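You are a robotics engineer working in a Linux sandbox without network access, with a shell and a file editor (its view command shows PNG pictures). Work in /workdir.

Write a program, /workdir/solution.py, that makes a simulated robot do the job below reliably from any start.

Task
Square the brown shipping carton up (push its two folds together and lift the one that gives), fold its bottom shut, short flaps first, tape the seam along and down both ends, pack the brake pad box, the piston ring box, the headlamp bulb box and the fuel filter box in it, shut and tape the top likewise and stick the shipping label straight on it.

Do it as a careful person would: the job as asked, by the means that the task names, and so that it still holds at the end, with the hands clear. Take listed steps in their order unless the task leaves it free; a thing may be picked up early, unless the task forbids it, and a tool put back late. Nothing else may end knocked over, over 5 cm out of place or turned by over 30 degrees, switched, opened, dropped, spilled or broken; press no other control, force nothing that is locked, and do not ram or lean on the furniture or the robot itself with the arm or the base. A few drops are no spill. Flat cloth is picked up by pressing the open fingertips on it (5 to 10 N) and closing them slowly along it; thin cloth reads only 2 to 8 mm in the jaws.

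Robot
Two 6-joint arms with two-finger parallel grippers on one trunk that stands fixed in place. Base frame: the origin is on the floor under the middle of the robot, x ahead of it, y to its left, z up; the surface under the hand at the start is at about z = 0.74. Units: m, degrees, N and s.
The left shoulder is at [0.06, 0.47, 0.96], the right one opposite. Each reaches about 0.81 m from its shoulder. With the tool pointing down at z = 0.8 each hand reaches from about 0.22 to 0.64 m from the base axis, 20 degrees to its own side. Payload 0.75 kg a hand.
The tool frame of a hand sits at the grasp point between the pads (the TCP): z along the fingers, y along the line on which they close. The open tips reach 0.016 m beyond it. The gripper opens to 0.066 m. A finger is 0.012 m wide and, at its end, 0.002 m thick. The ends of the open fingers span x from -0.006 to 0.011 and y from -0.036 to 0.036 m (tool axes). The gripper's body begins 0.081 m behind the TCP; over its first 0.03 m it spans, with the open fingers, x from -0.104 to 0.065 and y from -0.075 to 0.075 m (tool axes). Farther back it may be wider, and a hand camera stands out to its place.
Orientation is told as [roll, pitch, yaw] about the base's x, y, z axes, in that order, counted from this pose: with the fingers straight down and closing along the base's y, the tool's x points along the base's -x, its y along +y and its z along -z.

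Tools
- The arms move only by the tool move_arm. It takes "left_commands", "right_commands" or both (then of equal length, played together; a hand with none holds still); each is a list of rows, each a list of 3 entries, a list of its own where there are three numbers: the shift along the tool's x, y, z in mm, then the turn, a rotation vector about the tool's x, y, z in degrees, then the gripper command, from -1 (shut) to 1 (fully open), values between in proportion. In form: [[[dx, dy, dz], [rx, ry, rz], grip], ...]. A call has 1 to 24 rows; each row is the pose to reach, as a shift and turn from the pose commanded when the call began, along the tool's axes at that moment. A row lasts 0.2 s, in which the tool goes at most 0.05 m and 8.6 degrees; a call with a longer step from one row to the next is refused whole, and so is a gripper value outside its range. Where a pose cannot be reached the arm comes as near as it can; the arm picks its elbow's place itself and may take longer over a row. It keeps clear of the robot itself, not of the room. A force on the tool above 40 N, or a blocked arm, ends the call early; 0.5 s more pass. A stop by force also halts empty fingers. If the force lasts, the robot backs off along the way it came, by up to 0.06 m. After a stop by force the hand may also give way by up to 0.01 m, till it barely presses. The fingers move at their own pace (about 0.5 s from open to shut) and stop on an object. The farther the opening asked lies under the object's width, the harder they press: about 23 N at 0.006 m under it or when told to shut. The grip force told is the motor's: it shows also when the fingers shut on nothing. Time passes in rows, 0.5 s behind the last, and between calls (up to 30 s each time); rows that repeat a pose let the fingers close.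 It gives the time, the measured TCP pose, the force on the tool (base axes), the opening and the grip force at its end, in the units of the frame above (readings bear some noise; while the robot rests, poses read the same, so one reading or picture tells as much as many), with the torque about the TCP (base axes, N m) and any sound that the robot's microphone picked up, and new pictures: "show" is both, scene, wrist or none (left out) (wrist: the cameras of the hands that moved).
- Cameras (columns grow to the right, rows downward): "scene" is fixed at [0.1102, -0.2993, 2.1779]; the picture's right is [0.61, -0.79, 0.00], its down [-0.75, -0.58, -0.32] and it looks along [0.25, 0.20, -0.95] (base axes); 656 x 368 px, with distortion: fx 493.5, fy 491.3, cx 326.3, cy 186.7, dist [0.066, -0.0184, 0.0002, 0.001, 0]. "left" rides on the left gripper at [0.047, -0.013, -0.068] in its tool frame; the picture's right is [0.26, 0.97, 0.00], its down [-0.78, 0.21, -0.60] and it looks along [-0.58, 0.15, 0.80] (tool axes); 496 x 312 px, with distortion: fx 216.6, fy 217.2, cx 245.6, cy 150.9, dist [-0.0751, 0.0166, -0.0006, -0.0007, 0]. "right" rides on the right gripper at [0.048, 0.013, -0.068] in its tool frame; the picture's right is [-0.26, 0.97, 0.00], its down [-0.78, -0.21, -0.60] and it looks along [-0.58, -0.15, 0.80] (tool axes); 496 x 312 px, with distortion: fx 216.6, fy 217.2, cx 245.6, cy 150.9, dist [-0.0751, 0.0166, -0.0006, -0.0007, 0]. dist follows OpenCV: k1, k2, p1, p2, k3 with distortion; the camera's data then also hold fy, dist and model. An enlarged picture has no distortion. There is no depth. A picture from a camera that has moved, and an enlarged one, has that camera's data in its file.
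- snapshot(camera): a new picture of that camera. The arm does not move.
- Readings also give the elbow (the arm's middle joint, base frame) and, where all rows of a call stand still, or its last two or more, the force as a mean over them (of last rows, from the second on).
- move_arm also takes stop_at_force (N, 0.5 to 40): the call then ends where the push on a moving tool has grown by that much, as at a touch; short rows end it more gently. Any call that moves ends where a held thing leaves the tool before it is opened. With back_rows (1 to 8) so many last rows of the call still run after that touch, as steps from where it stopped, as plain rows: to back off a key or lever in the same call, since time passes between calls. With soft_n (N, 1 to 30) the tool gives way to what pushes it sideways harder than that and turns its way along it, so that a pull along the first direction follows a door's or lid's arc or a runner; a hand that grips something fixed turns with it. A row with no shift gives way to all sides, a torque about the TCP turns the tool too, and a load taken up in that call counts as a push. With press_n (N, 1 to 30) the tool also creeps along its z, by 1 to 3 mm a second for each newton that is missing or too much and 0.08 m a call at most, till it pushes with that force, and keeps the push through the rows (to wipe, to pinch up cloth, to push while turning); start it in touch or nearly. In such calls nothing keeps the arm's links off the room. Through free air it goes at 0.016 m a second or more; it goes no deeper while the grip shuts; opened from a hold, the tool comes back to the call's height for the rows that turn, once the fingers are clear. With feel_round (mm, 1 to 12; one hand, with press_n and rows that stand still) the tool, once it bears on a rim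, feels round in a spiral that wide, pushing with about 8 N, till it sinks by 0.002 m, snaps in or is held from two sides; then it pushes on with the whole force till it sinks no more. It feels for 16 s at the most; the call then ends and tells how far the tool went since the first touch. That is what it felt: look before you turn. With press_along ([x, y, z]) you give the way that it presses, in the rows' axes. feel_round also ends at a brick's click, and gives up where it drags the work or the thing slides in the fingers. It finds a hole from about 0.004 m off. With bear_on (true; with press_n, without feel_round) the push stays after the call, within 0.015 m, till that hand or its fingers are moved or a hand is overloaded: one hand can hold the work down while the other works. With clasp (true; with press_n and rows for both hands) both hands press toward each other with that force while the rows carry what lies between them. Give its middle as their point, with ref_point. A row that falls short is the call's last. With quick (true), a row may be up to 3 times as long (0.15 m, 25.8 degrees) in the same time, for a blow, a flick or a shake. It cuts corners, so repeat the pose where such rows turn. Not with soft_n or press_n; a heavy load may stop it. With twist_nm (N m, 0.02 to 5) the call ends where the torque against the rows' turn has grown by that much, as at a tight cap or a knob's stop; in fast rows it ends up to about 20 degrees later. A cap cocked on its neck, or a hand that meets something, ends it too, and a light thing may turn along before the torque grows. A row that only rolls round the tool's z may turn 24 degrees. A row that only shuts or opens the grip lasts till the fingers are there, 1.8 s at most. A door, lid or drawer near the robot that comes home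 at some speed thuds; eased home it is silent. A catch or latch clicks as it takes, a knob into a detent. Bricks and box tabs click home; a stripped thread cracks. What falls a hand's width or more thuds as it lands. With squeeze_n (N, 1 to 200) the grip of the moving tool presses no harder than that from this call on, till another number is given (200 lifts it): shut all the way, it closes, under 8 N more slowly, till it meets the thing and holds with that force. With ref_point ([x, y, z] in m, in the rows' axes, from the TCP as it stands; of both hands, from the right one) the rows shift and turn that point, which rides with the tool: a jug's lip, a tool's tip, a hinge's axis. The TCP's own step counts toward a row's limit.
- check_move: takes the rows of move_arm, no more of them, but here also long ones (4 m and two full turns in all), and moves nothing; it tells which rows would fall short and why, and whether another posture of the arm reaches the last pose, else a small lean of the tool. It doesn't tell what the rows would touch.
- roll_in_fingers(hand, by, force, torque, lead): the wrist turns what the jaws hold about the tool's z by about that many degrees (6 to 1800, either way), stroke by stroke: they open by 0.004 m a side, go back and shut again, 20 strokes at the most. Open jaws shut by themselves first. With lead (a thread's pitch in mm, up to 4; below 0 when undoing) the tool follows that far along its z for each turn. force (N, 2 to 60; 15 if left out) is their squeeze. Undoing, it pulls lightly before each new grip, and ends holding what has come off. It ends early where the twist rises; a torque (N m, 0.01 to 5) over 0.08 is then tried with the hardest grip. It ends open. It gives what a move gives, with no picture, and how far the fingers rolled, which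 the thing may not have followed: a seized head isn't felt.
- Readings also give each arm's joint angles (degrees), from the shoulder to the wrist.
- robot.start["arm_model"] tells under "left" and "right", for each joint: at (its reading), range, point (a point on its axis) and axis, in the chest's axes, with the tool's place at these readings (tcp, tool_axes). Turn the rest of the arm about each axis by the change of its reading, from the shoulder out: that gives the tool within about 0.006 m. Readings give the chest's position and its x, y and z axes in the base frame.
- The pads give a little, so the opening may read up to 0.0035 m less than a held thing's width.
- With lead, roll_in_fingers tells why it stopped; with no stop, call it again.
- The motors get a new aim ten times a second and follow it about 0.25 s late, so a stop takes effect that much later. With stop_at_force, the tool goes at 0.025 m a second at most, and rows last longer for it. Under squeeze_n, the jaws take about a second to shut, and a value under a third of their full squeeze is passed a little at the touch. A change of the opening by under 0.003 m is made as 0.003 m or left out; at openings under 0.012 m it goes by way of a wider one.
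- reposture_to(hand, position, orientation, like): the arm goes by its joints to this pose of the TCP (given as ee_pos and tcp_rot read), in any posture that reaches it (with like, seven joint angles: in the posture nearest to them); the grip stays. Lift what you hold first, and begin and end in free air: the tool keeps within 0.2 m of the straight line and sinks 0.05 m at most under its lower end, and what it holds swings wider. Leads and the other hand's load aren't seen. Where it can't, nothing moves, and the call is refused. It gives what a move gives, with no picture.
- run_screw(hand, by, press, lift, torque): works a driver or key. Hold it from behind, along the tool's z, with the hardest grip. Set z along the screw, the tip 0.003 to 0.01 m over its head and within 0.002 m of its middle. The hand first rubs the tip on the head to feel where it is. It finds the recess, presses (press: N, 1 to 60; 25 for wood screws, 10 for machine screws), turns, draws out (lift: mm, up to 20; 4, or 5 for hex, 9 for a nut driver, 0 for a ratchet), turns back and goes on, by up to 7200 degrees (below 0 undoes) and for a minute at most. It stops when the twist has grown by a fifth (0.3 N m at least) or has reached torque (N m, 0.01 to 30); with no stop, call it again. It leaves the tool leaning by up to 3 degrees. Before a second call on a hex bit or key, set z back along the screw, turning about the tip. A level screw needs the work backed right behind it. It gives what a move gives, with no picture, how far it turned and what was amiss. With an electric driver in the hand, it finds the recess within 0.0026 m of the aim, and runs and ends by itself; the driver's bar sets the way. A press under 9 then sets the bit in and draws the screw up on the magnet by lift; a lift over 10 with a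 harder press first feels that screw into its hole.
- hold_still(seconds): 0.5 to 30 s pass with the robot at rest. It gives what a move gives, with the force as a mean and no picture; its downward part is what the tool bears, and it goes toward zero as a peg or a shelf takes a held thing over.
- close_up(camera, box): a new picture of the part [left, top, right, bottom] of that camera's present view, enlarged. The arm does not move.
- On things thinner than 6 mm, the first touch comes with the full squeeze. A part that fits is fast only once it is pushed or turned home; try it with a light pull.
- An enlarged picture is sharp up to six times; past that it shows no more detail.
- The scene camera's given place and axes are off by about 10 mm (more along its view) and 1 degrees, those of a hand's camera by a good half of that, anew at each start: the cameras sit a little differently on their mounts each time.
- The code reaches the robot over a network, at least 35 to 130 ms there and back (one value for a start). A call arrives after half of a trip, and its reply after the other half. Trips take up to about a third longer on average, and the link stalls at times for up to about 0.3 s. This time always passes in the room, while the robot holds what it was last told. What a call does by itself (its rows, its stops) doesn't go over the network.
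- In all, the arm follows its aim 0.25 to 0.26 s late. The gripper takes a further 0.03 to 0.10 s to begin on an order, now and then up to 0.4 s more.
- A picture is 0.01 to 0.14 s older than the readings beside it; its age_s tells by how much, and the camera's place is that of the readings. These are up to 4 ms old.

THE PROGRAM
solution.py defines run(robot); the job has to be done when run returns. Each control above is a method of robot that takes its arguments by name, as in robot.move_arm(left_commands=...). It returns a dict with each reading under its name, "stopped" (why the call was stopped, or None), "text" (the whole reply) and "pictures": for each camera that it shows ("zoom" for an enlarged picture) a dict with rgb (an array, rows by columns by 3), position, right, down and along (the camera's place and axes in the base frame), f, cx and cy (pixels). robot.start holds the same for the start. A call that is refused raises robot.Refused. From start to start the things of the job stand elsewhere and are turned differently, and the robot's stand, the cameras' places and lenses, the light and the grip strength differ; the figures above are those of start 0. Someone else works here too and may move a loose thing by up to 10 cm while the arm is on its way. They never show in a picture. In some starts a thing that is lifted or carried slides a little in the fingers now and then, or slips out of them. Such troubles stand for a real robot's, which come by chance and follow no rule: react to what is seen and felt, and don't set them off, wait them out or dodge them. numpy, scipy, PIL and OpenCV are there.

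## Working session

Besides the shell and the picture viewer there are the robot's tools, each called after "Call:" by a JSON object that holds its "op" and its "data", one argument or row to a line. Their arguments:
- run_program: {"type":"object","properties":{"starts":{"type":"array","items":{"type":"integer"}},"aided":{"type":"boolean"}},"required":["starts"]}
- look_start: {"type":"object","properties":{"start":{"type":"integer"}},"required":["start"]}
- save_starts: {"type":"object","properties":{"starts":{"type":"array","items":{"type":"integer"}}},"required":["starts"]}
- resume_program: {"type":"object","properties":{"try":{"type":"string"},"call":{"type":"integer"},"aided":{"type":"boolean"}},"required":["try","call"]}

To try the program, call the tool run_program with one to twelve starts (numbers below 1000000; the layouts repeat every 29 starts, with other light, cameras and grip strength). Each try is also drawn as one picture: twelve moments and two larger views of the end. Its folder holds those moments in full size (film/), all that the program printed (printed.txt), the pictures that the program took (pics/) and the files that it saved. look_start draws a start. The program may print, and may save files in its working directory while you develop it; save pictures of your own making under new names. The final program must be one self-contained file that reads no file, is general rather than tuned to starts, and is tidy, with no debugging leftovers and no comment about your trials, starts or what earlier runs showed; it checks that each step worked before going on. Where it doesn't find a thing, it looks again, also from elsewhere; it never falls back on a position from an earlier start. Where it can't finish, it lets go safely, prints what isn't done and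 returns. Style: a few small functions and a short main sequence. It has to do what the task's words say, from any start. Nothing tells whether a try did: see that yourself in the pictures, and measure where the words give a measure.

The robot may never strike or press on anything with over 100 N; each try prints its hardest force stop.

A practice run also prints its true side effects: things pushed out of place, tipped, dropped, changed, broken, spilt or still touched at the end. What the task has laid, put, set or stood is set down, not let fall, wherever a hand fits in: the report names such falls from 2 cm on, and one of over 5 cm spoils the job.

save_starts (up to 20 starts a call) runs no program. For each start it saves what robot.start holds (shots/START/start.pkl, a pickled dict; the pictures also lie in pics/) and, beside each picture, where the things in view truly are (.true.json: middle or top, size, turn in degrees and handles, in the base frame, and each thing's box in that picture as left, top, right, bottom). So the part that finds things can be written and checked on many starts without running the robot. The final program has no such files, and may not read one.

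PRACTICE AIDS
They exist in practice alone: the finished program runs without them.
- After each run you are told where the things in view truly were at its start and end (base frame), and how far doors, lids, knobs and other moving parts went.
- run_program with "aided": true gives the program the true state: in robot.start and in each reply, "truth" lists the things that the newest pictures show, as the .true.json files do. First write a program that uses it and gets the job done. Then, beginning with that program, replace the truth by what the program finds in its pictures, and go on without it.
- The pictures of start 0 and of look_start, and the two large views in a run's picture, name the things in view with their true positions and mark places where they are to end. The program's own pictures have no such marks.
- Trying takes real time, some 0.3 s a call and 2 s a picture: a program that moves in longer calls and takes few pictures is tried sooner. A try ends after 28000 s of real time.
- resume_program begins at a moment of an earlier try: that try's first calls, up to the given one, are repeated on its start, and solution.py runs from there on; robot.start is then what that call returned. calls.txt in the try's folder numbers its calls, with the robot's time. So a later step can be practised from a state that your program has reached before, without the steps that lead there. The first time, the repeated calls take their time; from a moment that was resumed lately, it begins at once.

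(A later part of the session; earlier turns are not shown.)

```bash
cd /workdir && cat src/core.py src/things.py
```

```text
"""Squares up a shipping carton, tapes its bottom, packs it, tapes its top and labels it.

Lengths are in metres, angles in degrees and poses are 4 x 4 matrices in the base frame.
A hand's pose is that of the point between its fingertips.
"""
import re
from contextlib import suppress
from dataclasses import dataclass, replace
from functools import cached_property
from itertools import cycle, groupby, product

import cv2
import numpy as np
from numpy.linalg import inv, norm
from scipy.ndimage import map_coordinates
from scipy.optimize import least_squares
from scipy.spatial import KDTree
from scipy.spatial.transform import Rotation

X, Y, Z = np.eye(3)
LEFT, RIGHT = 'left', 'right'
SIDE = {LEFT: 1, RIGHT: -1}
SHUT, OPEN = -1.0, 1.0
TABLE = 0.74
DOWN = np.diag([-1.0, 1.0, -1.0])


class Trouble(Exception):
    """A step did not go as it should."""


# ---------------------------------------------------------------- geometry

def vec(*values):
    return np.array(values, float)


def unit(v):
    return v / norm(v)


def heading(az):
    return np.transpose([np.cos(np.radians(az)), np.sin(np.radians(az)), 0 * az])


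def azimuth(v):
    return np.degrees(np.arctan2(v[1], v[0]))


def wrapped(angle, period=360):
    return (angle + period / 2) % period - period / 2


def turn(axis, angle):
    return cv2.Rodrigues(unit(axis) * np.radians(angle))[0]


def turn_vector(rotation):
    return Rotation.from_matrix(rotation).as_rotvec(degrees=True)


def lean(az, tilt, roll=0):
    """Fingers `tilt` off straight down toward `az`; with no roll they close level, camera below."""
    return turn(Z, az) @ turn(Y, -tilt) @ DOWN @ turn(Z, roll)


def pose(point, rotation=np.eye(3)):
    frame = np.eye(4)
    frame[:3, :3], frame[:3, 3] = rotation, point
    return frame


def at(frame, points):
    return np.asarray(points, float) @ frame[:3, :3].T + frame[:3, 3]


def shifted(frame, shift):
    return pose(frame[:3, 3] + shift, frame[:3, :3])


def backed(frame, distance):
    return shifted(frame, -distance * frame[:3, 2])


def turned(frame, pivot, axis, angle):
    return pose(pivot, turn(axis, angle)) @ shifted(frame, -pivot)


def nudge(values):
    """A frame from a shift and a rotation vector."""
    return pose(values[:3], cv2.Rodrigues(np.radians(values[3:]))[0])


def blend(a, b, share):
    rotation = cv2.Rodrigues(np.radians(turn_vector(a[:3, :3].T @ b[:3, :3])) * share)[0]
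    return pose(a[:3, 3] + share * (b[:3, 3] - a[:3, 3]), a[:3, :3] @ rotation)


def apart(a, b):
    return norm(a[:3, 3] - b[:3, 3]), norm(turn_vector(a[:3, :3].T @ b[:3, :3]))


def sweep(first, last, step=10):
    return np.linspace(first, last, int(abs(last - first) / step) + 2)


def box_distance(points, frame, half):
    beyond = np.abs(at(inv(frame), points)) - half
    return norm(np.maximum(beyond, 0), axis=-1) + np.minimum(beyond.max(-1), 0)


# ---------------------------------------------------------------- the arms

SHOULDER = {hand: vec(0.06, 0.47 * side, 0.96) for hand, side in SIDE.items()}
UPPER_ARM, FOREARM, HAND, TIP, REACH = vec(0.06, 0, 0.3), 0.3, 0.216, 0.016, 0.59
LOWEST, HIGHEST = vec(-175, -104, 2, -175, -105, -175), vec(175, 70, 178, 175, 126, 175)
STIFFNESS = vec(80, 210, 210, 25, 80, 8)  # N m per radian
SAG, MOST_GIVE = 0.006, 0.062
HAND_BALLS = np.array([(0, y, z, r) for y, z, r in ((0, -0.16, 0.04), (0, -0.216, 0.04))]
                      + [(0, s * y, z, r) for s in (-1, 1) for y, z, r in
                         ((0.03, -0.008, 0.008), (0.03, -0.055, 0.02), (0.055, -0.118, 0.028))]
                      + [(-0.08, 0, -0.115, 0.028), (0.04, 0, -0.115, 0.028)])


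def joint_frames(hand, joints):
    """Each joint's axis and a point on it, and the hand's pose."""
    roll = -SIDE[hand] * Z
    point, rotation, axes, points = SHOULDER[hand], np.eye(3), [], []
    links = (0 * Z, UPPER_ARM, FOREARM * Z, 0 * Z, 0 * Z, HAND * Z)
    for angle, axis, link in zip(joints, (roll, Y, Y, roll, Y, roll), links):
        axes.append(rotation @ axis)
        points.append(point)
        rotation = rotation @ turn(axis, angle)
        point = point + rotation @ link
    return np.array(axes), np.array(points), pose(point, rotation)


def arm_balls(hand, joints):
    """Centres and radii of balls that fill the arm."""
    _, points, frame = joint_frames(hand, joints)
    links = np.vstack([np.linspace(points[k], points[k + 1], 6) for k in (1, 2)])
    return np.vstack([links, at(frame, HAND_BALLS[:, :3])]), np.r_[[0.045] * len(links), HAND_BALLS[:, 3]]


def postures(hand, frame):
    """Both sets of joint angles that give this pose."""
    side, upper = SIDE[hand], norm(UPPER_ARM)
    wrist = frame[:3, 3] - HAND * frame[:3, 2] - SHOULDER[hand]
    span = min(norm(wrist), upper + FOREARM - 1e-6)
    rise = np.arctan2(norm(wrist[:2]), wrist[2]) - np.arccos((upper ** 2 + span ** 2 - FOREARM ** 2) / (2 * upper * span))
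    bend = np.arccos((span ** 2 - upper ** 2 - FOREARM ** 2) / (2 * upper * FOREARM))
    crank = np.arctan2(UPPER_ARM[0], UPPER_ARM[2])
    arm = vec(-side * azimuth(wrist), np.degrees(rise - crank), np.degrees(bend + crank))
    rest = (turn(Z, azimuth(wrist)) @ turn(Y, arm[1] + arm[2])).T @ frame[:3, :3]
    first, last = -side * azimuth(rest[:, 2]), -side * azimuth(rest[2] * vec(-1, 1, 1))
    pitch = np.degrees(np.arccos(np.clip(rest[2, 2], -1, 1)))
    return np.r_[arm, first, pitch, last], np.r_[arm, wrapped(first + 180), -pitch, wrapped(last + 180)]


def following(hand, frame, joints):
    """The posture for this pose that a smooth move from these joint angles ends in."""
    return joints + min((wrapped(other - joints) for other in postures(hand, frame)), key=norm)


def legs(hand, path, joints):
    """For each leg of a path begun in this posture, the postures that it passes."""
    for frame in path:
        start, passed = joint_frames(hand, joints)[2], []
        for share in np.linspace(0, 1, int(apart(start, frame)[1] / 15) + 2)[1:]:
            joints = following(hand, blend(start, frame, share), joints)
            passed.append(joints)
        yield passed


def joint_room(hand, path, joints):
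    """How far the joints stay from their limits along a path begun in this posture."""
    passed = np.vstack([*legs(hand, path, joints)])
    return min((passed - LOWEST).min(), (HIGHEST - passed).min())


def stretch(hand, frame):
    return norm(backed(frame, HAND)[:3, 3] - SHOULDER[hand])


def seconds_for(hand, a, b, speed, spin, laden):
    """A nearly straight arm has to bend slowly, or the friction of its elbow reads as a blow."""
    spans = stretch(hand, a), stretch(hand, b)
    bending = np.interp(max(spans) + 0.035 * laden, (0.53, 0.57, 0.59, 0.62), (0.25, 0.06, 0.025, 0.015))
    return max(*np.divide(apart(a, b), (speed, spin)), np.ptp(spans) / bending)


def within_reach(hand, frame, tool=(0, 0, 0)):
    """The pose, leant toward the shoulder about the fingertips or a tool as far as the arm's length and swing call for."""
    pivot = at(frame, tool)
    axis, best, least = np.cross(SHOULDER[hand] - pivot, pivot - backed(frame, HAND)[:3, 3]), frame, np.inf
    for angle in range(60):
        leant = turned(frame, pivot, axis, angle)
        excess = 1000 * max(stretch(hand, leant) - REACH, 0) + max(postures(hand, leant)[0][1] + 4 - HIGHEST[1], 0)
        if excess >= least:
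            break
        best, least = leant, excess
    return best


def raised(joints, angle):
    """The posture lifted at the shoulder, but not so far that the wrist comes over it."""
    wrist = turn(Y, joints[1]) @ (UPPER_ARM + turn(Y, joints[2]) @ Z * FOREARM)
    return joints - vec(0, np.clip(np.degrees(np.arctan2(wrist[0], wrist[2])) - 25, 0, angle), 0, 0, 0, 0)


def between(route):
    """Postures a few degrees apart along a way through these."""
    return route[:1] + [joints for a, b in zip(route, route[1:])
                        for joints in np.linspace(a, b, int(np.ceil(np.abs(b - a).max() / 6)) + 1)[1:]]


def opened(width):
    """The gripper command for this opening."""
    return min(OPEN, width / 0.033 - 1)


class Arms:
    """Moves the hands along paths of poses and keeps track of what they were told."""

    def __init__(self, robot):
        self.robot, self.reading, self.heard, self.row = robot, robot.start, '', 0
        self.grips = {hand: OPEN for hand in SIDE}
        self.offsets = {hand: np.zeros(6) for hand in SIDE}  # by how much the joints truly lie beyond their readings
        self.aim = {hand: self.read_pose(hand) for hand in SIDE}  # the last command, as the readings would give it
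        self.lag = {hand: SAG * Z for hand in SIDE}
        self.tool = {hand: 0 * Z for hand in SIDE}  # the point of each hand that is steered and that pushes
        self.obstacles, self.adrift = {}, set()

    def read_pose(self, hand):
        rotation = Rotation.from_euler('xyz', self.reading[hand + '_tcp_rot'], degrees=True).as_matrix()
        return backed(pose(self.reading[hand + '_ee_pos'], rotation @ DOWN), -TIP)

    def joints(self, hand):
        return np.delete(self.reading[hand + '_joint angles'], 2) + self.offsets[hand]

    def pose(self, hand):
        return joint_frames(hand, self.joints(hand))[2]

    def aimed_joints(self, hand):
        return following(hand, self.aim[hand], self.joints(hand)) + self.offsets[hand]

    def opening(self, hand):
        return self.reading[hand + '_finger_gap']

    def goal(self, hand):
        return shifted(joint_frames(hand, self.aimed_joints(hand))[2], -self.lag[hand])

    def error(self, hand, goal):
        return at(goal, self.tool[hand]) - at(self.pose(hand), self.tool[hand])

    def holds(self, hand):
        return self.grips[hand] == SHUT and self.opening(hand) > 0.0015

    def call(self, name, aims, **arguments):
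        try:
            self.reading = getattr(self.robot, name)(**arguments)
        except self.robot.Refused as refusal:
            raise Trouble(str(refusal)) from None
        self.heard += ' '.join(line for line in self.reading['text'].splitlines() if line.startswith('heard'))
        self.aim.update({hand: self.read_pose(hand) for hand in aims} if self.reading['stopped'] else aims)
        if self.reading['stopped']:
            self.adrift.update(aims)
            raise Trouble(self.reading['stopped'])

    def anchor(self, hands):
        """Rows are relative, so after a stop or a pose out of reach their origin is set anew."""
        for hand in hands:
            if hand in self.adrift or apart(self.aim[hand], self.read_pose(hand))[0] > 0.04:
                self.reposture(hand, self.aimed_joints(hand))

    def play(self, rows, **options):
        """Sends one pose for each row and hand."""
        for self.row in range(0, len(next(iter(rows.values()))), 24):
            commands, parts = {}, {hand: frames[self.row:self.row + 24] for hand, frames in rows.items()}
            for hand, frames in parts.items():
                steps = [inv(backed(self.aim[hand], TIP)) @ backed(frame, TIP) for frame in frames]
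                commands[hand + '_commands'] = [
                    [(1000 * step[:3, 3]).tolist(), turn_vector(step[:3, :3]).tolist(), self.grips[hand]] for step in steps]
            self.call('move_arm', {hand: frames[-1] for hand, frames in parts.items()}, **commands, **options)

    def follow(self, paths, speed, spin, slowness=1, **options):
        """Friction can pass for a blow, and a flap between open fingers for a held thing, so a stopped path is taken up again, slowly."""
        rows = {hand: [self.aim[hand]] for hand in paths}
        for step in zip(*paths.values()):
            ends = {hand: (rows[hand][-1], frame) for hand, frame in zip(paths, step)}
            seconds = slowness * max(seconds_for(hand, *leg, speed, spin, self.tool[hand].any()) for hand, leg in ends.items())
            count = max(1, int(np.ceil(seconds / 0.2)))
            for hand, leg in ends.items():
                rows[hand] += [blend(*leg, (row + 1) / count) for row in range(count)]
        try:
            self.play({hand: frames[1:] for hand, frames in rows.items()}, **options)
        except Trouble as trouble:
            stop = re.search(r'row (\d+).*(force|held thing)', str(trouble))
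            if options or not stop or (slowness > 1 if stop[2] == 'force' else SHUT in map(self.grips.get, paths)):
                raise
            self.follow({hand: frames[self.row + int(stop[1]):] for hand, frames in rows.items()}, speed, spin, 3)

    def move(self, paths, speed=0.15, spin=35, **options):
        """Follows a pose or a list of poses for each hand named; two lists go in step."""
        aims = {}
        for hand, path in paths.items():
            path = [within_reach(hand, shifted(frame, self.lag[hand]), self.tool[hand]) for frame in np.reshape(path, (-1, 4, 4))]
            aims[hand] = [joint_frames(hand, passed[-1] - self.offsets[hand])[2] for passed in legs(hand, path, self.joints(hand))]
        self.follow(aims, speed, spin, **options)

    def relax(self, hands=SIDE):
        self.lag.update({hand: SAG * Z for hand in hands})

    def shift(self, shifts, speed=0.15):
        """Moves from where the hands are, whatever they were pressing toward."""
        self.relax(shifts)
        self.move({hand: [self.pose(hand), shifted(self.pose(hand), shift)] for hand, shift in shifts.items()}, speed)

    def reach(self, paths, speed=0.12, tolerance=0.002):
        """Moves through free air and then makes up for the sag and friction of the joints."""
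        self.move(paths, speed)
        goals = {hand: self.goal(hand) for hand in paths}
        self.anchor(paths)
        for _ in range(3):
            errors = {hand: self.error(hand, goal) for hand, goal in goals.items()}
            errors = {hand: error for hand, error in errors.items() if norm(error) > tolerance}
            if not errors:
                break
            for hand, error in errors.items():
                self.lag[hand] = np.clip(self.lag[hand] + 0.8 * error, (-0.015, -0.015, -0.001), (0.015, 0.015, 0.025))
            self.move({hand: goals[hand] for hand in errors})

    def approach(self, paths):
        """Goes the last way to a thing slowly, and stops if it is met too soon."""
        self.move(paths, 0.04, stop_at_force=20)

    def track(self, frames, pushes=None, firm=True):
        """Moves on under load and makes up in the next move for what the hands fell short by, except into something firm."""
        pushes = pushes or {hand: 0 * Z for hand in frames}
        self.move({hand: self.pushing(hand, frame, pushes[hand]) for hand, frame in frames.items()}, 0.08, 25)
        for hand, frame in frames.items():
            error, way = self.error(hand, frame), firm * pushes[hand] / (norm(pushes[hand]) + 1e-9)
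            self.lag[hand] = np.clip(self.lag[hand] + 0.6 * (error - error @ way * way), -0.035, 0.035)

    def touch(self, frames):
        """Sets fingertips down on what lies at these poses and gives the heights at which they came to rest."""
        for hand in frames:
            self.lag[hand][2] = SAG
        self.move({hand: self.pushing(hand, frame, -7 * Z) for hand, frame in frames.items()}, 0.03)
        return {hand: self.pose(hand)[2, 3] for hand in frames}

    def wait(self, seconds):
        self.play({hand: [self.aim[hand]] * round(seconds / 0.2) for hand in SIDE})

    def set_down(self, hands):
        """Lowers what these hands hold until it bears on something, and lets go."""
        if hands:
            with suppress(Trouble):
                self.move({hand: pose((*self.pose(hand)[:2, 3], TABLE + 0.015), self.pose(hand)[:3, :3]) for hand in hands},
                          0.04, stop_at_force=14)
            with suppress(Trouble):
                self.grip({hand: opened(self.opening(hand) + 0.016) for hand in hands})

    def draw_back(self, hand):
        self.relax([hand])
        frame = self.pose(hand)
        rise = np.clip(TABLE + 0.33 - frame[2, 3], 0, 0.12)
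        eased = shifted(frame, 0.05 * rise * Z)
        with suppress(Trouble):
            self.move({hand: [eased, backed(eased, rise / 2), shifted(backed(eased, rise / 2), rise * Z)]}, 0.08)

    def withdraw(self, hands=SIDE):
        """Frees the hands from whatever they were at."""
        self.set_down([hand for hand in hands if self.holds(hand)])
        for hand in hands:
            self.tool[hand] = 0 * Z
            self.draw_back(hand)

    def pushing(self, hand, frame, force):
        """The pose to aim for so that the soft joints push with this force at `frame`."""
        frame = within_reach(hand, frame, self.tool[hand])
        axes, points, _ = joint_frames(hand, following(hand, frame, self.joints(hand)))
        levers = np.cross(axes, frame[:3, 3] - points)
        give = np.cross(axes, at(frame, self.tool[hand]) - points) @ force / STIFFNESS
        give *= min(1, MOST_GIVE / (norm(give @ levers) + 1e-9))
        return pose(frame[:3, 3] + give @ levers, cv2.Rodrigues(give @ axes)[0] @ frame[:3, :3])

    def grip(self, grips, rows=3, **options):
        self.grips.update({hand: float(grip) for hand, grip in grips.items()})
        self.play({hand: [self.aim[hand]] * rows for hand in grips}, **options)

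    def clearance(self, hand, route):
        """The least room between the arm and its surroundings on a way through these postures."""
        centres, radii = (np.concatenate(part) for part in zip(*(arm_balls(hand, joints) for joints in between(route))))
        other = LEFT if hand == RIGHT else RIGHT
        others, other_radii = arm_balls(other, self.joints(other))
        room = [box_distance(centres, *box) for box in self.obstacles.values()]
        room.append((norm(centres[:, None] - others, axis=-1) - other_radii).min(1))
        return (np.min(room, axis=0) - radii).min()

    def reposture(self, hand, joints):
        joints = joints - self.offsets[hand]
        frame = joint_frames(hand, joints)[2]
        angles = Rotation.from_matrix(frame[:3, :3] @ DOWN).as_euler('xyz', degrees=True)
        self.call('reposture_to', {hand: frame}, hand=hand, position=backed(frame, TIP)[:3, 3].tolist(),
                  orientation=angles.tolist(), like=np.insert(joints, 2, 0).tolist())
        self.adrift.discard(hand)

    def swing(self, hand, goal):
        """Goes by the joints to a posture, lifting the arm over what lies between."""
        start = self.joints(hand)
        if np.allclose(start, goal):
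            return
        enough = min(0.04, self.clearance(hand, [start]), self.clearance(hand, [goal])) - 0.004
        best, room = None, -np.inf
        for up, down in sorted(product((0, 12, 25, 40, 60), repeat=2), key=sum):
            route = [start, raised(start, up), raised(goal, down), goal]
            if room < enough and (found := self.clearance(hand, route)) > room:
                best, room = route, found
        self.relax([hand])
        # Rows cannot steer the wrist where it is straight, so that part is left to the joints.
        for straight, part in groupby(between(best)[1:], key=lambda joints: abs(joints[4]) < 15):
            part = list(part)
            if straight:
                for joints in part[::-6][::-1]:
                    self.reposture(hand, joints)
            else:
                self.move({hand: [joint_frames(hand, joints)[2] for joints in part]}, 0.24, 42)
        self.anchor([hand])

    def travel(self, hand, *path):
        """Goes to the start of a path, in the posture from which all of it can be followed."""
        path = [within_reach(hand, frame) for frame in path]
        self.swing(hand, max(postures(hand, path[0]), key=lambda joints: min(joint_room(hand, path, joints), 12)
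                             - 0.01 * norm(joints - self.joints(hand))))


# ---------------------------------------------------------------- the things

NEAR, FAR, RIGHT_FLAP, LEFT_FLAP = range(4)
SHORT_FLAPS, LONG_FLAPS = {LEFT: FAR, RIGHT: NEAR}, {LEFT: LEFT_FLAP, RIGHT: RIGHT_FLAP}
FLAP, FACE, FLOOR = 0.086, 0.053, -0.045
SPRUNG = (90, 90, 53, 53)  # where the flaps come to rest once they have been shut
FLAT = 2  # the angle between the walls of the carton as it comes
BOARD, SPARES_BOARD = TABLE + 0.009, vec(0.34, 0.21)
BRAKE, RING, BULB, FILTER = 'brake pad box', 'piston ring box', 'headlamp bulb box', 'fuel filter box'
GOODS = {BRAKE: vec(0.085, 0.052, 0.03), RING: vec(0.075, 0.055, 0.022),
         BULB: vec(0.078, 0.04, 0.04), FILTER: vec(0.088, 0.038, 0.038)}
LABEL, FEEDER, GUN_LEVEL = vec(0.114, 0.076), TABLE + 0.084, TABLE + 0.038
# The gun's frame lies in its roller, with x from the handle to the roller and z up when it lies on its side.
GUN_HANDLE = vec(-0.234, 0.035, 0)
GUN_GRIP = pose(vec(-0.184, 0.035, -0.018), lean(0, 10, 180))
GUN_HELD = pose(vec(-0.188, 0.035, -0.014), lean(0, 45.5, 180))  # lifted, it swings until the handle rests on the hand


@dataclass(frozen=True)
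class Carton:
    """The carton, with the end that is worked on up or, when it lies, toward the robot."""
    x: float
    y: float
    az: float
    shear: float = 90
    lying: bool = False
    based: bool = False  # whether the other end is shut
    flaps: tuple = (0, 0, 0, 0)
    taped: bool = False

    @property
    def level(self):
        """The frame in its middle with x along the seam and z up."""
        height = 0.004 + 0.085 * np.sin(np.radians(self.shear)) if self.lying else FACE if self.based else 0.137
        return pose(vec(self.x, self.y, TABLE + height), turn(Z, self.az))

    @property
    def frame(self):
        """The frame in its middle with x along the seam and z toward the end that is worked on."""
        return self.level @ pose(0 * Z, turn(X, -90 * self.lying))

    @property
    def shut(self):
        return min(self.flaps[2:]) > 78

    @property
    def half_length(self):
        return 0.124 + 0.085 * abs(np.cos(np.radians(self.shear)))

    def point(self, along, across, up):
        return at(self.level, (along, across, up))

    def hinge(self, flap):
        """The frame in the middle of a flap's hinge, with x out of the carton and y along the hinge."""
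        side = 1 if flap in (FAR, LEFT_FLAP) else -1
        if flap in (NEAR, FAR):
            middle, out = vec(0.12 * side, 0, 0.047), self.shear - 90 * side
        else:
            middle, out = 0.085 * side * heading(self.shear) + 0.051 * Z, 90 * side
        return self.frame @ pose(middle + 0.002 * heading(out), turn(Z, out))

    def on_flap(self, flap, angle, radius, off=0.0):
        """A point this far from a flap's hinge and `off` its outer face, were it folded by this angle."""
        return at(self.hinge(flap), turn(Y, -angle) @ vec(off, 0, radius))

    def bounds(self):
        skew, spread = np.radians(self.shear), FLAP * np.sin(np.radians(max(0, -min(self.flaps))))
        top = FACE + (0 if min(self.flaps) > 85 else FLAP)
        bottom = FACE + (0 if self.based else FLAP)
        return (backed(self.frame, (bottom - top) / 2),
                vec(self.half_length, 0.004 + 0.085 * np.sin(skew) + spread, (top + bottom) / 2))
```

```bash
cd /workdir && cat src/see.py
```

```text
def panel(frame, xs, ys):
    """The corners of a rectangle in a frame's xy plane."""
    return at(frame, [(xs[i], ys[j], 0) for i, j in ((0, 0), (1, 0), (1, 1), (0, 1))])


def sheet(size, frame=np.eye(4)):
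    return panel(frame, size[0] * vec(-0.5, 0.5), size[1] * vec(-0.5, 0.5))


def block(size):
    return [sheet(np.roll(size, -k - 1), pose(side * size[k] / 2 * axis, np.roll(np.eye(3), -k - 1, 1)))
            for k, axis in enumerate((X, Y, Z)) for side in (-1, 1)]


def circle(centre, radius):
    """Slivers along a level circle."""
    return [panel(pose(centre, turn(Z, az)), (radius, radius + 1e-4), radius * vec(-0.2, 0.2)) for az in np.arange(0, 360, 22.5)]


def carton_faces(carton, eye):
    """The walls and flaps, each on the side of the card that faces the eye; tape hides the seam."""
    sealed = carton.taped and carton.shut
    faces = [sheet(size, carton.frame @ pose(FACE * Z)) for size in ((0.236, 0.178), (0.24, 0.048)) if sealed]
    for flap in (FAR, RIGHT_FLAP) if carton.shear == FLAT else range(4):
        (half, depth), angle = (0.085, 0.094) if flap in (NEAR, FAR) else (0.12, 0.102), carton.flaps[flap]
        wall = carton.hinge(flap) @ pose(0 * Z, turn(Y, -90))
        parts = [(wall, (-depth, 0), half)] + [(wall, (-depth - FLAP, -depth), half - 0.003)] * (not carton.based)
        parts += [(wall @ pose(0 * Z, turn(Y, -angle)), (-0.002 * (angle > 70), FLAP), half - 0.003)] * (not sealed)
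        for frame, xs, width in parts:
            faces.append(panel(backed(frame, 0.002 * np.sign(frame[:3, 2] @ (frame[:3, 3] - eye))), xs, (-width, width)))
    return faces


def gun_faces():
    roll = [face for up, radius in ((0.025, 0.054), (0.025, 0.037), (-0.024, 0.054)) for face in circle(vec(-0.104, 0.061, up), radius)]
    plate = [(x, y, -0.029) for x, y in ((-0.178, 0.017), (0, -0.003), (-0.073, 0.074), (-0.178, 0.074))]
    return [*block(vec(0.125, 0.02, 0.032)) + vec(-0.229, 0.035, 0), *roll, plate]


# ---------------------------------------------------------------- seeing

SCENE = 'scene'
DIRECTIONS, BLURS = 12, (1, 2.5, 6, 15)
FINE, MEDIUM, COARSE = range(3)
USUAL_ERRORS = np.concatenate([(0.004, 0.004, 0.008, 0.5, 0.5, 0.5)] * 2 + [(0.01, 0.01, 0.015, 1, 1, 1)]  # of the cameras' mounts,
                              + [(1.3, 0.8, 0.8, 2.5, 1.5, 2.5)] * 2 + [(0.03, 0.03, 3)])  # the joints and the carton's place
HUES = {BRAKE: (8, 16, 0.25), RING: (140, 30, 0.25), BULB: (81, 13, 0.58), FILTER: (-130, 35, 0.1)}  # middle, half width, least depth


def place_of(frame):
    return vec(*frame[:2, 3], azimuth(frame[:3, 0]))


def second(pair):
    return pair[1]


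def camera_frame(picture):
    return pose(picture['position'], np.column_stack([picture[axis] for axis in ('right', 'down', 'along')]))


def in_sight(eye, points, faces):
    """Which points no face hides."""
    origins, sides, rays = faces[:, 0] - eye, faces[:, (1, 3)] - faces[:, :1], points - eye
    normals = np.cross(sides[:, 0], sides[:, 1])
    shares = (origins * normals).sum(1) / (rays @ normals.T + 1e-15)
    hidden = (1 - shares) * norm(rays, axis=1, keepdims=True) > 0.0035
    for side in sides.swapaxes(0, 1):
        hidden &= np.abs((shares * (rays @ side.T) - (origins * side).sum(1)) / (side ** 2).sum(1) - 0.5) < 0.5
    return ~hidden.any(1)


class View:
    """A picture, freed of distortion, and the place of its camera. A shape is a function from values to faces."""

    def __init__(self, picture, frame):
        self.focal, self.centre = vec(picture['f'], picture.get('fy', picture['f'])), vec(picture['cx'], picture['cy'])
        lens = np.vstack([np.c_[np.diag(self.focal), self.centre], Z])
        self.rgb = cv2.undistort(picture['rgb'], lens, picture.get('dist', np.zeros(5))).astype(np.float32)
        self.frame, self.covered = frame, np.zeros(self.rgb.shape[:2], np.uint8)

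    @property
    def eye(self):
        return self.frame[:3, 3]

    def pixels(self, points):
        local = at(inv(self.frame), points)
        return local[..., :2] / np.maximum(local[..., 2:], 0.01) * self.focal + self.centre

    def on_level(self, pixel, height):
        """Where the ray through a pixel meets a level plane."""
        ray = self.frame[:3, :3] @ np.append((pixel - self.centre) / self.focal, 1)
        return self.eye + ray * (height - self.eye[2]) / ray[2]

    @staticmethod
    def sample(image, pixels):
        return cv2.remap(image, np.float32(pixels).reshape(1, -1, 2), None, cv2.INTER_NEAREST)[0]

    @cached_property
    def colour(self):
        """Brightness, red against green and green against blue, as logarithms so that shade changes only the first."""
        red, green, blue = cv2.split(np.log(cv2.GaussianBlur(self.rgb, (0, 0), 0.8) + 12))
        return cv2.merge([green, red - green, green - blue])

    @cached_property
    def edges(self):
        """For each blur and direction, how much more edge there is at a pixel than around it: a step, a crease or a row of flutes."""
        def slope(image, x, y):
            return cv2.filter2D(image, -1, (x * np.outer((1, 2, 1), (-1, 0, 1)) + y * np.outer((-1, 0, 1), (1, 2, 1))) / 8)

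        colour, spots, maps = self.colour * np.float32((1, 2, 2)), np.dstack(np.meshgrid(*[np.arange(-8.0, 9)] * 2)), []
        for x, y, _ in (heading(180 * k / DIRECTIONS) for k in range(DIRECTIONS)):
            line, ripple = np.exp(-(spots @ (x, y)) ** 2 - (spots ** 2).sum(2) / 32), slope(colour[..., 0], y, -x)
            step, mean, size = (cv2.filter2D(image, -1, line / line.sum()) for image in (slope(colour, x, y), ripple, np.abs(ripple)))
            edge = np.hypot(norm(step, axis=2), 2 * slope(step[..., 0], x, y)) + 1.5 * (size - np.abs(mean))
            edge /= cv2.GaussianBlur(edge, (0, 0), 3) + 2 * np.median(edge)
            blurred = [cv2.GaussianBlur(edge, (0, 0), blur) for blur in BLURS]
            maps.append([np.pad((1 - self.covered) * (fine - coarse - least), 1)
                         for fine, coarse, least in zip(blurred, blurred[1:], (0.04, 0.02, 0))])
        return np.ascontiguousarray(np.swapaxes(maps, 0, 1))

    def outline(self, faces):
        """Points every few pixels on the edges in sight, as mixtures of the corners, with their directions and weights."""
        corners = np.reshape(faces, (-1, 3))
        first = np.arange(len(corners))
        last = first + np.where(first % 4 == 3, -3, 1)
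        ways = self.pixels(corners[last]) - self.pixels(corners[first])
        counts = np.minimum(norm(ways, axis=1) / 6, 50).round().astype(int)
        edges = np.repeat(first, counts)
        shares = ((np.arange(len(edges)) - (counts.cumsum() - counts)[edges] + 0.5) / counts[edges])[:, None]
        mix = np.eye(len(corners))[edges] * (1 - shares) + np.eye(len(corners))[last[edges]] * shares
        directions = np.round((azimuth(ways.T) + 90) * DIRECTIONS / 180).astype(int)[edges] % DIRECTIONS
        seen = in_sight(self.eye, mix @ corners, np.array(faces))
        pixels = self.pixels(mix[seen] @ corners)
        return mix[seen], directions[seen], 1 / KDTree(pixels).query_ball_point(pixels, 4.5, return_length=True)

    def scorer(self, shape, values, units, level):
        """A function that tells how well the shape's edges show after steps from these values, taken as linear in them."""
        mix, directions, weights = self.outline(shape(values))
        here, *moved = (self.pixels(mix @ np.reshape(shape(values + step / 10), (-1, 3))) for step in (0, *units))
        slopes, (_, height, width) = np.reshape([10 * (pixels - here) for pixels in moved], (len(units), here.size)), self.edges[level].shape

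        def score(steps):
            pixels = np.clip(here + (steps @ slopes).reshape(len(steps), -1, 2) + 1.5, 0, (width - 1, height - 1)).astype(int)
            return self.edges[level].take((directions * height + pixels[..., 1]) * width + pixels[..., 0]) @ weights

        return score

    def support(self, faces):
        return self.scorer(lambda _: faces, 0, [], FINE)(np.zeros((1, 0)))[0]

    def improve(self, shape, values, spread, level, cost=lambda values: 0, count=200):
        """A random search that narrows in on better values."""
        score, random = self.scorer(shape, values, np.diag(spread), level), np.random.default_rng(0)
        best, cloud = 0 * spread, np.eye(len(spread))
        for _ in range(5):
            steps = np.vstack([best, best + random.normal(size=(count, len(cloud))) @ cloud])
            elite = steps[np.argsort(cost(values + steps * spread) - score(steps))[:count // 10]]
            best, cloud = elite[0], (elite - elite.mean(0)) / np.sqrt(len(elite) / 1.5)
        return values + best * spread

    def refine(self, shape, values, spread, **options):
        for level, share in ((MEDIUM, 1), (MEDIUM, 0.5), (FINE, 0.3), (FINE, 0.15)):
            values = self.improve(shape, values, share * vec(*spread), level, **options)
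        return values

    def search(self, shape, guesses, reach, spread, cost=lambda values: 0):
        """The best values within reach of any of these guesses, which begin with x and y."""
        step, units = 5 * norm(self.eye - (*guesses[0][:2], TABLE)) / self.focal[0], np.eye(len(spread))[:2]
        grid, found = np.array(list(product(*(np.arange(-size, size, step) for size in reach)))), []
        for values in guesses:
            scores = self.scorer(shape, values, units * step, COARSE)(grid / step)
            for _ in range(3):
                found.append((scores.max(), values + grid[scores.argmax()] @ units))
                scores[norm(grid - grid[scores.argmax()], axis=1) < 3 * step] = -np.inf
        starts = [guesses[0]] + [values for _, values in sorted(found, key=lambda entry: -entry[0])[:6]]
        fits = [self.refine(shape, values, spread, cost=cost) for values in starts]
        return max(fits, key=lambda values: self.support(shape(values)) - cost(values))

    def find(self, model, height, guess, reach, turns, doubt=0.004):
        """The frame of a thing that lies level at this height, and the picture's support for it; the camera's height is in some doubt."""
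        def frame(values):
            point = vec(*values[:2], height)
            return pose(point + values[3] * (self.eye - point) / (self.eye[2] - height), turn(Z, values[2]))

        guesses = [vec(*guess, 0) + (0, 0, az, 0) for az in turns]
        best = frame(self.search(lambda values: at(frame(values), model), guesses, reach, (0.008, 0.008, 4, doubt),
                                 lambda values: 0.5 * (values[..., 3] / doubt) ** 2))
        return pose((*best[:2, 3], height), best[:3, :3]), self.support(at(best, model))

    def flat_carton(self):
        flat = Carton(0, 0, 0, FLAT, True)
        model = at(inv(flat.level), carton_faces(flat, Z))
        frame, support = self.find(model, flat.level[2, 3], vec(0.43, 0, 95), (0.14, 0.22), range(-21, 22, 7), 0.02)
        return Carton(*place_of(frame), FLAT, True), support

    def carton(self, guess, loose=(), reach=0.11):
        """The carton of this kind that fits best, and how well; the loose flaps may stand anyhow."""
        def state(values):
            return replace(guess, x=values[0], y=values[1], az=values[2], shear=values[3], flaps=tuple(values[4:]))

        def shape(values):
            return carton_faces(state(values), self.eye)

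        def cost(values):
            return np.abs(values - first) @ vec(20, 20, 0.05, 0.03, *(0.04 if flap in loose else 0.25 for flap in range(4)))

        def merit(values):
            return self.support(shape(values)) - cost(values)

        first, steps = vec(guess.x, guess.y, guess.az, guess.shear, *guess.flaps), np.eye(8)
        spread = vec(0.006, 0.006, 3, *[5 * (guess.shear != FLAT and not guess.shut)] * 5)
        skews = (0,) if guess.based or guess.shut or guess.shear == FLAT else (0, -12, 12)
        guesses = [first + az * steps[2] + skew * steps[3] for az in (0, -7, 7, -14, 14, -21, 21) for skew in skews]
        best = self.search(shape, guesses, (reach, reach), spread, cost)
        for flap in () if guess.shut else loose:
            best = max([best] + [best + (angle - best[4 + flap]) * steps[4 + flap] for angle in range(-48, 106, 3)], key=merit)
        best = self.refine(shape, best, spread / 2, cost=cost)
        return state(best), merit(best)

    def patches(self, mask, height):
        """The place and length of each patch in a mask, taken to lie at this height."""
        mask = cv2.morphologyEx(mask * (1 - self.covered), cv2.MORPH_OPEN, np.ones((3, 3)))
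        for contour in cv2.findContours(mask, cv2.RETR_EXTERNAL, cv2.CHAIN_APPROX_SIMPLE)[0]:
            middle, size, az = cv2.minAreaRect(np.float32([self.on_level(pixel, height)[:2] for pixel in contour[:, 0]]))
            yield vec(*middle, az + 90 * (size[1] > size[0])), max(size)

    def box(self, name, floor):
        """The frame of a box that stands at this level, and how well its edges and its colour show."""
        def merit(frame, support):
            top = at(frame, size * list(product(np.linspace(-0.4, 0.4, 7), np.linspace(-0.4, 0.4, 7), [0.5])))
            return support * norm(frame[:3, 3] - self.eye) / 0.23 * min(1, 2.5 * self.sample(mask, self.pixels(top)).mean())

        (hue, width, least), size, tint = HUES[name], GOODS[name], self.colour[..., 1] + 1j * self.colour[..., 2]
        mask = np.uint8((np.abs(wrapped(np.angle(tint, deg=True) - hue)) < width) & (np.abs(tint) > least))
        fits = [self.find(block(size), floor + size[2] / 2, guess, (0.025, 0.025), (0, -12, 12, 90))
                for guess, length in self.patches(mask, floor + size[2]) if 0.3 < length / size[0] < 2]
        return max(((frame, merit(frame, support)) for frame, support in fits), key=second, default=(None, 0))

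    def gun(self, guess, reach):
        return self.find(gun_faces(), GUN_LEVEL, guess, reach, (0, -10, 10, -20, 20))

    def label(self, height, guess, reach):
        """The label's frame and how well it shows, by its edges and by being the brightest thing round."""
        frame, support = self.find([sheet(LABEL)], height, guess, reach, (0, -8, 8))
        rim = vec(*LABEL, 0) * [(along, across, 0) for along in np.linspace(0, 0.4, 5) for across in (-0.44, 0.44)]
        inner, outer = (self.tint(at(frame, rim * (1, share, 0)))[0] for share in (1, 1.3))
        return frame, support * (inner > outer + 0.25)

    def tint(self, points):
        return np.median(self.sample(self.colour, self.pixels(points)), axis=0)

    def contrast(self, spot):
        """How far the colour of the seam stands out from the card to either side, at a frame on the seam with z out of the card."""
        patch = at(spot, list(product(np.linspace(-0.005, 0.005, 4), np.linspace(-0.006, 0.006, 5), [0])))
        return min(norm((self.tint(patch + 0.01 * side) - self.tint(patch + 0.04 * side)) * (0.3, 1, 1)) for side in (spot[:3, 1], -spot[:3, 1]))

    def sighting(self, carton):
        """The flat carton's frame as this picture has it, free in all six ways."""
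        def frame(values):
            return shifted(nudge(vec(0, 0, *values[2:])) @ pose(0 * Z, turn(Z, carton.az)), vec(*values[:2], carton.level[2, 3]))

        model = at(inv(carton.level), carton_faces(carton, self.eye))
        return frame(self.search(lambda values: at(frame(values), model), [vec(carton.x, carton.y, 0, 0, 0, az) for az in (0, -5, 5)],
                                 (0.06, 0.06), (0.005, 0.005, 0.008, 2.5, 2.5, 2)))

    def snapped(self, carton, frame):
        """Points on the edges of a carton in this frame, the nearest spots on edges of the picture, and the normals there."""
        model = at(inv(carton.level), carton_faces(carton, self.eye))
        mix, directions, _ = self.outline(at(frame, model))
        points, normals = mix @ model.reshape(-1, 3), heading(directions * 180 / DIRECTIONS)[:, :2]
        spots = self.pixels(at(frame, points))[:, None] + np.linspace(-4, 4, 33)[:, None] * normals[:, None]
        strength = map_coordinates(self.edges[FINE], [directions[:, None] + 0 * spots[..., 0], spots[..., 1] + 1, spots[..., 0] + 1], order=1)
        clear = strength.max(1) > 0.1
        return points[clear], spots[clear, strength[clear].argmax(1)], normals[clear]


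class Sight:
    """The three cameras and where they truly sit: the scene camera in the room, the others on the hands."""

    def __init__(self, robot, arms):
        self.robot, self.arms, self.whole = robot, arms, robot.start['pictures'][SCENE]
        self.mounts = {hand: inv(arms.pose(hand)) @ camera_frame(robot.start['pictures'][hand]) for hand in SIDE}
        self.mounts[SCENE] = camera_frame(self.whole)

    def hidden(self, points, centres, radii):
        """Which points these balls hide from the scene camera."""
        eye = self.mounts[SCENE][:3, 3]
        rays = (points - eye) / norm(points - eye, axis=1, keepdims=True)
        return (norm(np.cross(rays[:, None], centres - eye), axis=-1) < radii + 0.025).any(1)

    def scene(self, middle, radius):
        """An enlarged view of what lies round a point, with the arms masked."""
        view = View(self.whole, self.mounts[SCENE])
        centre, half = view.pixels(middle), radius * view.focal[0] / norm(middle - view.eye) * vec(1, 0.75)
        box = np.clip([centre - half, centre + half], 0, view.covered.shape[::-1]).astype(int).ravel().tolist()
        view = View(self.robot.close_up(camera=SCENE, box=box)['pictures']['zoom'], self.mounts[SCENE])
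        for centres, radii in (arm_balls(hand, self.arms.joints(hand)) for hand in SIDE):
            for pixel, size in zip(view.pixels(centres), radii * view.focal[0] / norm(centres - view.eye, axis=1)):
                cv2.circle(view.covered, pixel.astype(int).tolist(), int(size), 1, -1)
        return view

    def wrist(self, hand):
        """A view from a hand's camera, with the dark fingers masked."""
        self.arms.wait(0.4)
        view = View(self.robot.snapshot(camera=hand)['pictures'][hand], self.arms.pose(hand) @ self.mounts[hand])
        dark = np.uint8(view.rgb.max(2) < 0.33 * np.percentile(view.rgb.max(2), 95))
        dark[:len(dark) // 4] = 0
        view.covered = cv2.dilate(cv2.morphologyEx(dark, cv2.MORPH_OPEN, np.ones((7, 7))), np.ones((9, 9)))
        return view

    def calibrate(self, carton, shots):
        """Finds the mounts and joint offsets under which the shots, each a camera, its joints and a view, agree on the flat carton."""
        def meaning(values):
            *mounts, left, right, (x, y, az) = np.split(values * USUAL_ERRORS, range(6, 31, 6))
            return ({camera: self.mounts[camera] @ nudge(error) for camera, error in zip((LEFT, RIGHT, SCENE), mounts)},
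                    {LEFT: left, RIGHT: right}, replace(carton, x=carton.x + x, y=carton.y + y, az=carton.az + az))

        def misses(values):
            (mounts, offsets, placed), found = meaning(values), []
            for (camera, joints, view), (points, spots, normals) in zip(shots, edges):
                view.frame = mounts[camera] if camera == SCENE else joint_frames(camera, joints + offsets[camera])[2] @ mounts[camera]
                found.append(((view.pixels(at(placed.level, points)) - spots) * normals).sum(1))
            return np.concatenate(found)

        def residuals(values):
            pixels = misses(values)
            return np.r_[values, pixels / (1 + pixels ** 2) ** 0.25 / 3]

        values, frames = 0 * USUAL_ERRORS, [view.sighting(carton) for *_, view in shots]
        for _ in range(3):
            edges = [view.snapped(carton, frame) for (*_, view), frame in zip(shots, frames)]
            values = least_squares(residuals, values).x
            frames = [meaning(values)[2].level] * len(shots)
        if np.median(np.abs(misses(values))) > 1.1:
            raise Trouble('the views of the carton do not agree')
        self.mounts, offsets, carton = meaning(values)
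        self.arms.offsets = {hand: self.arms.offsets[hand] + offsets[hand] for hand in SIDE}
        return carton
```

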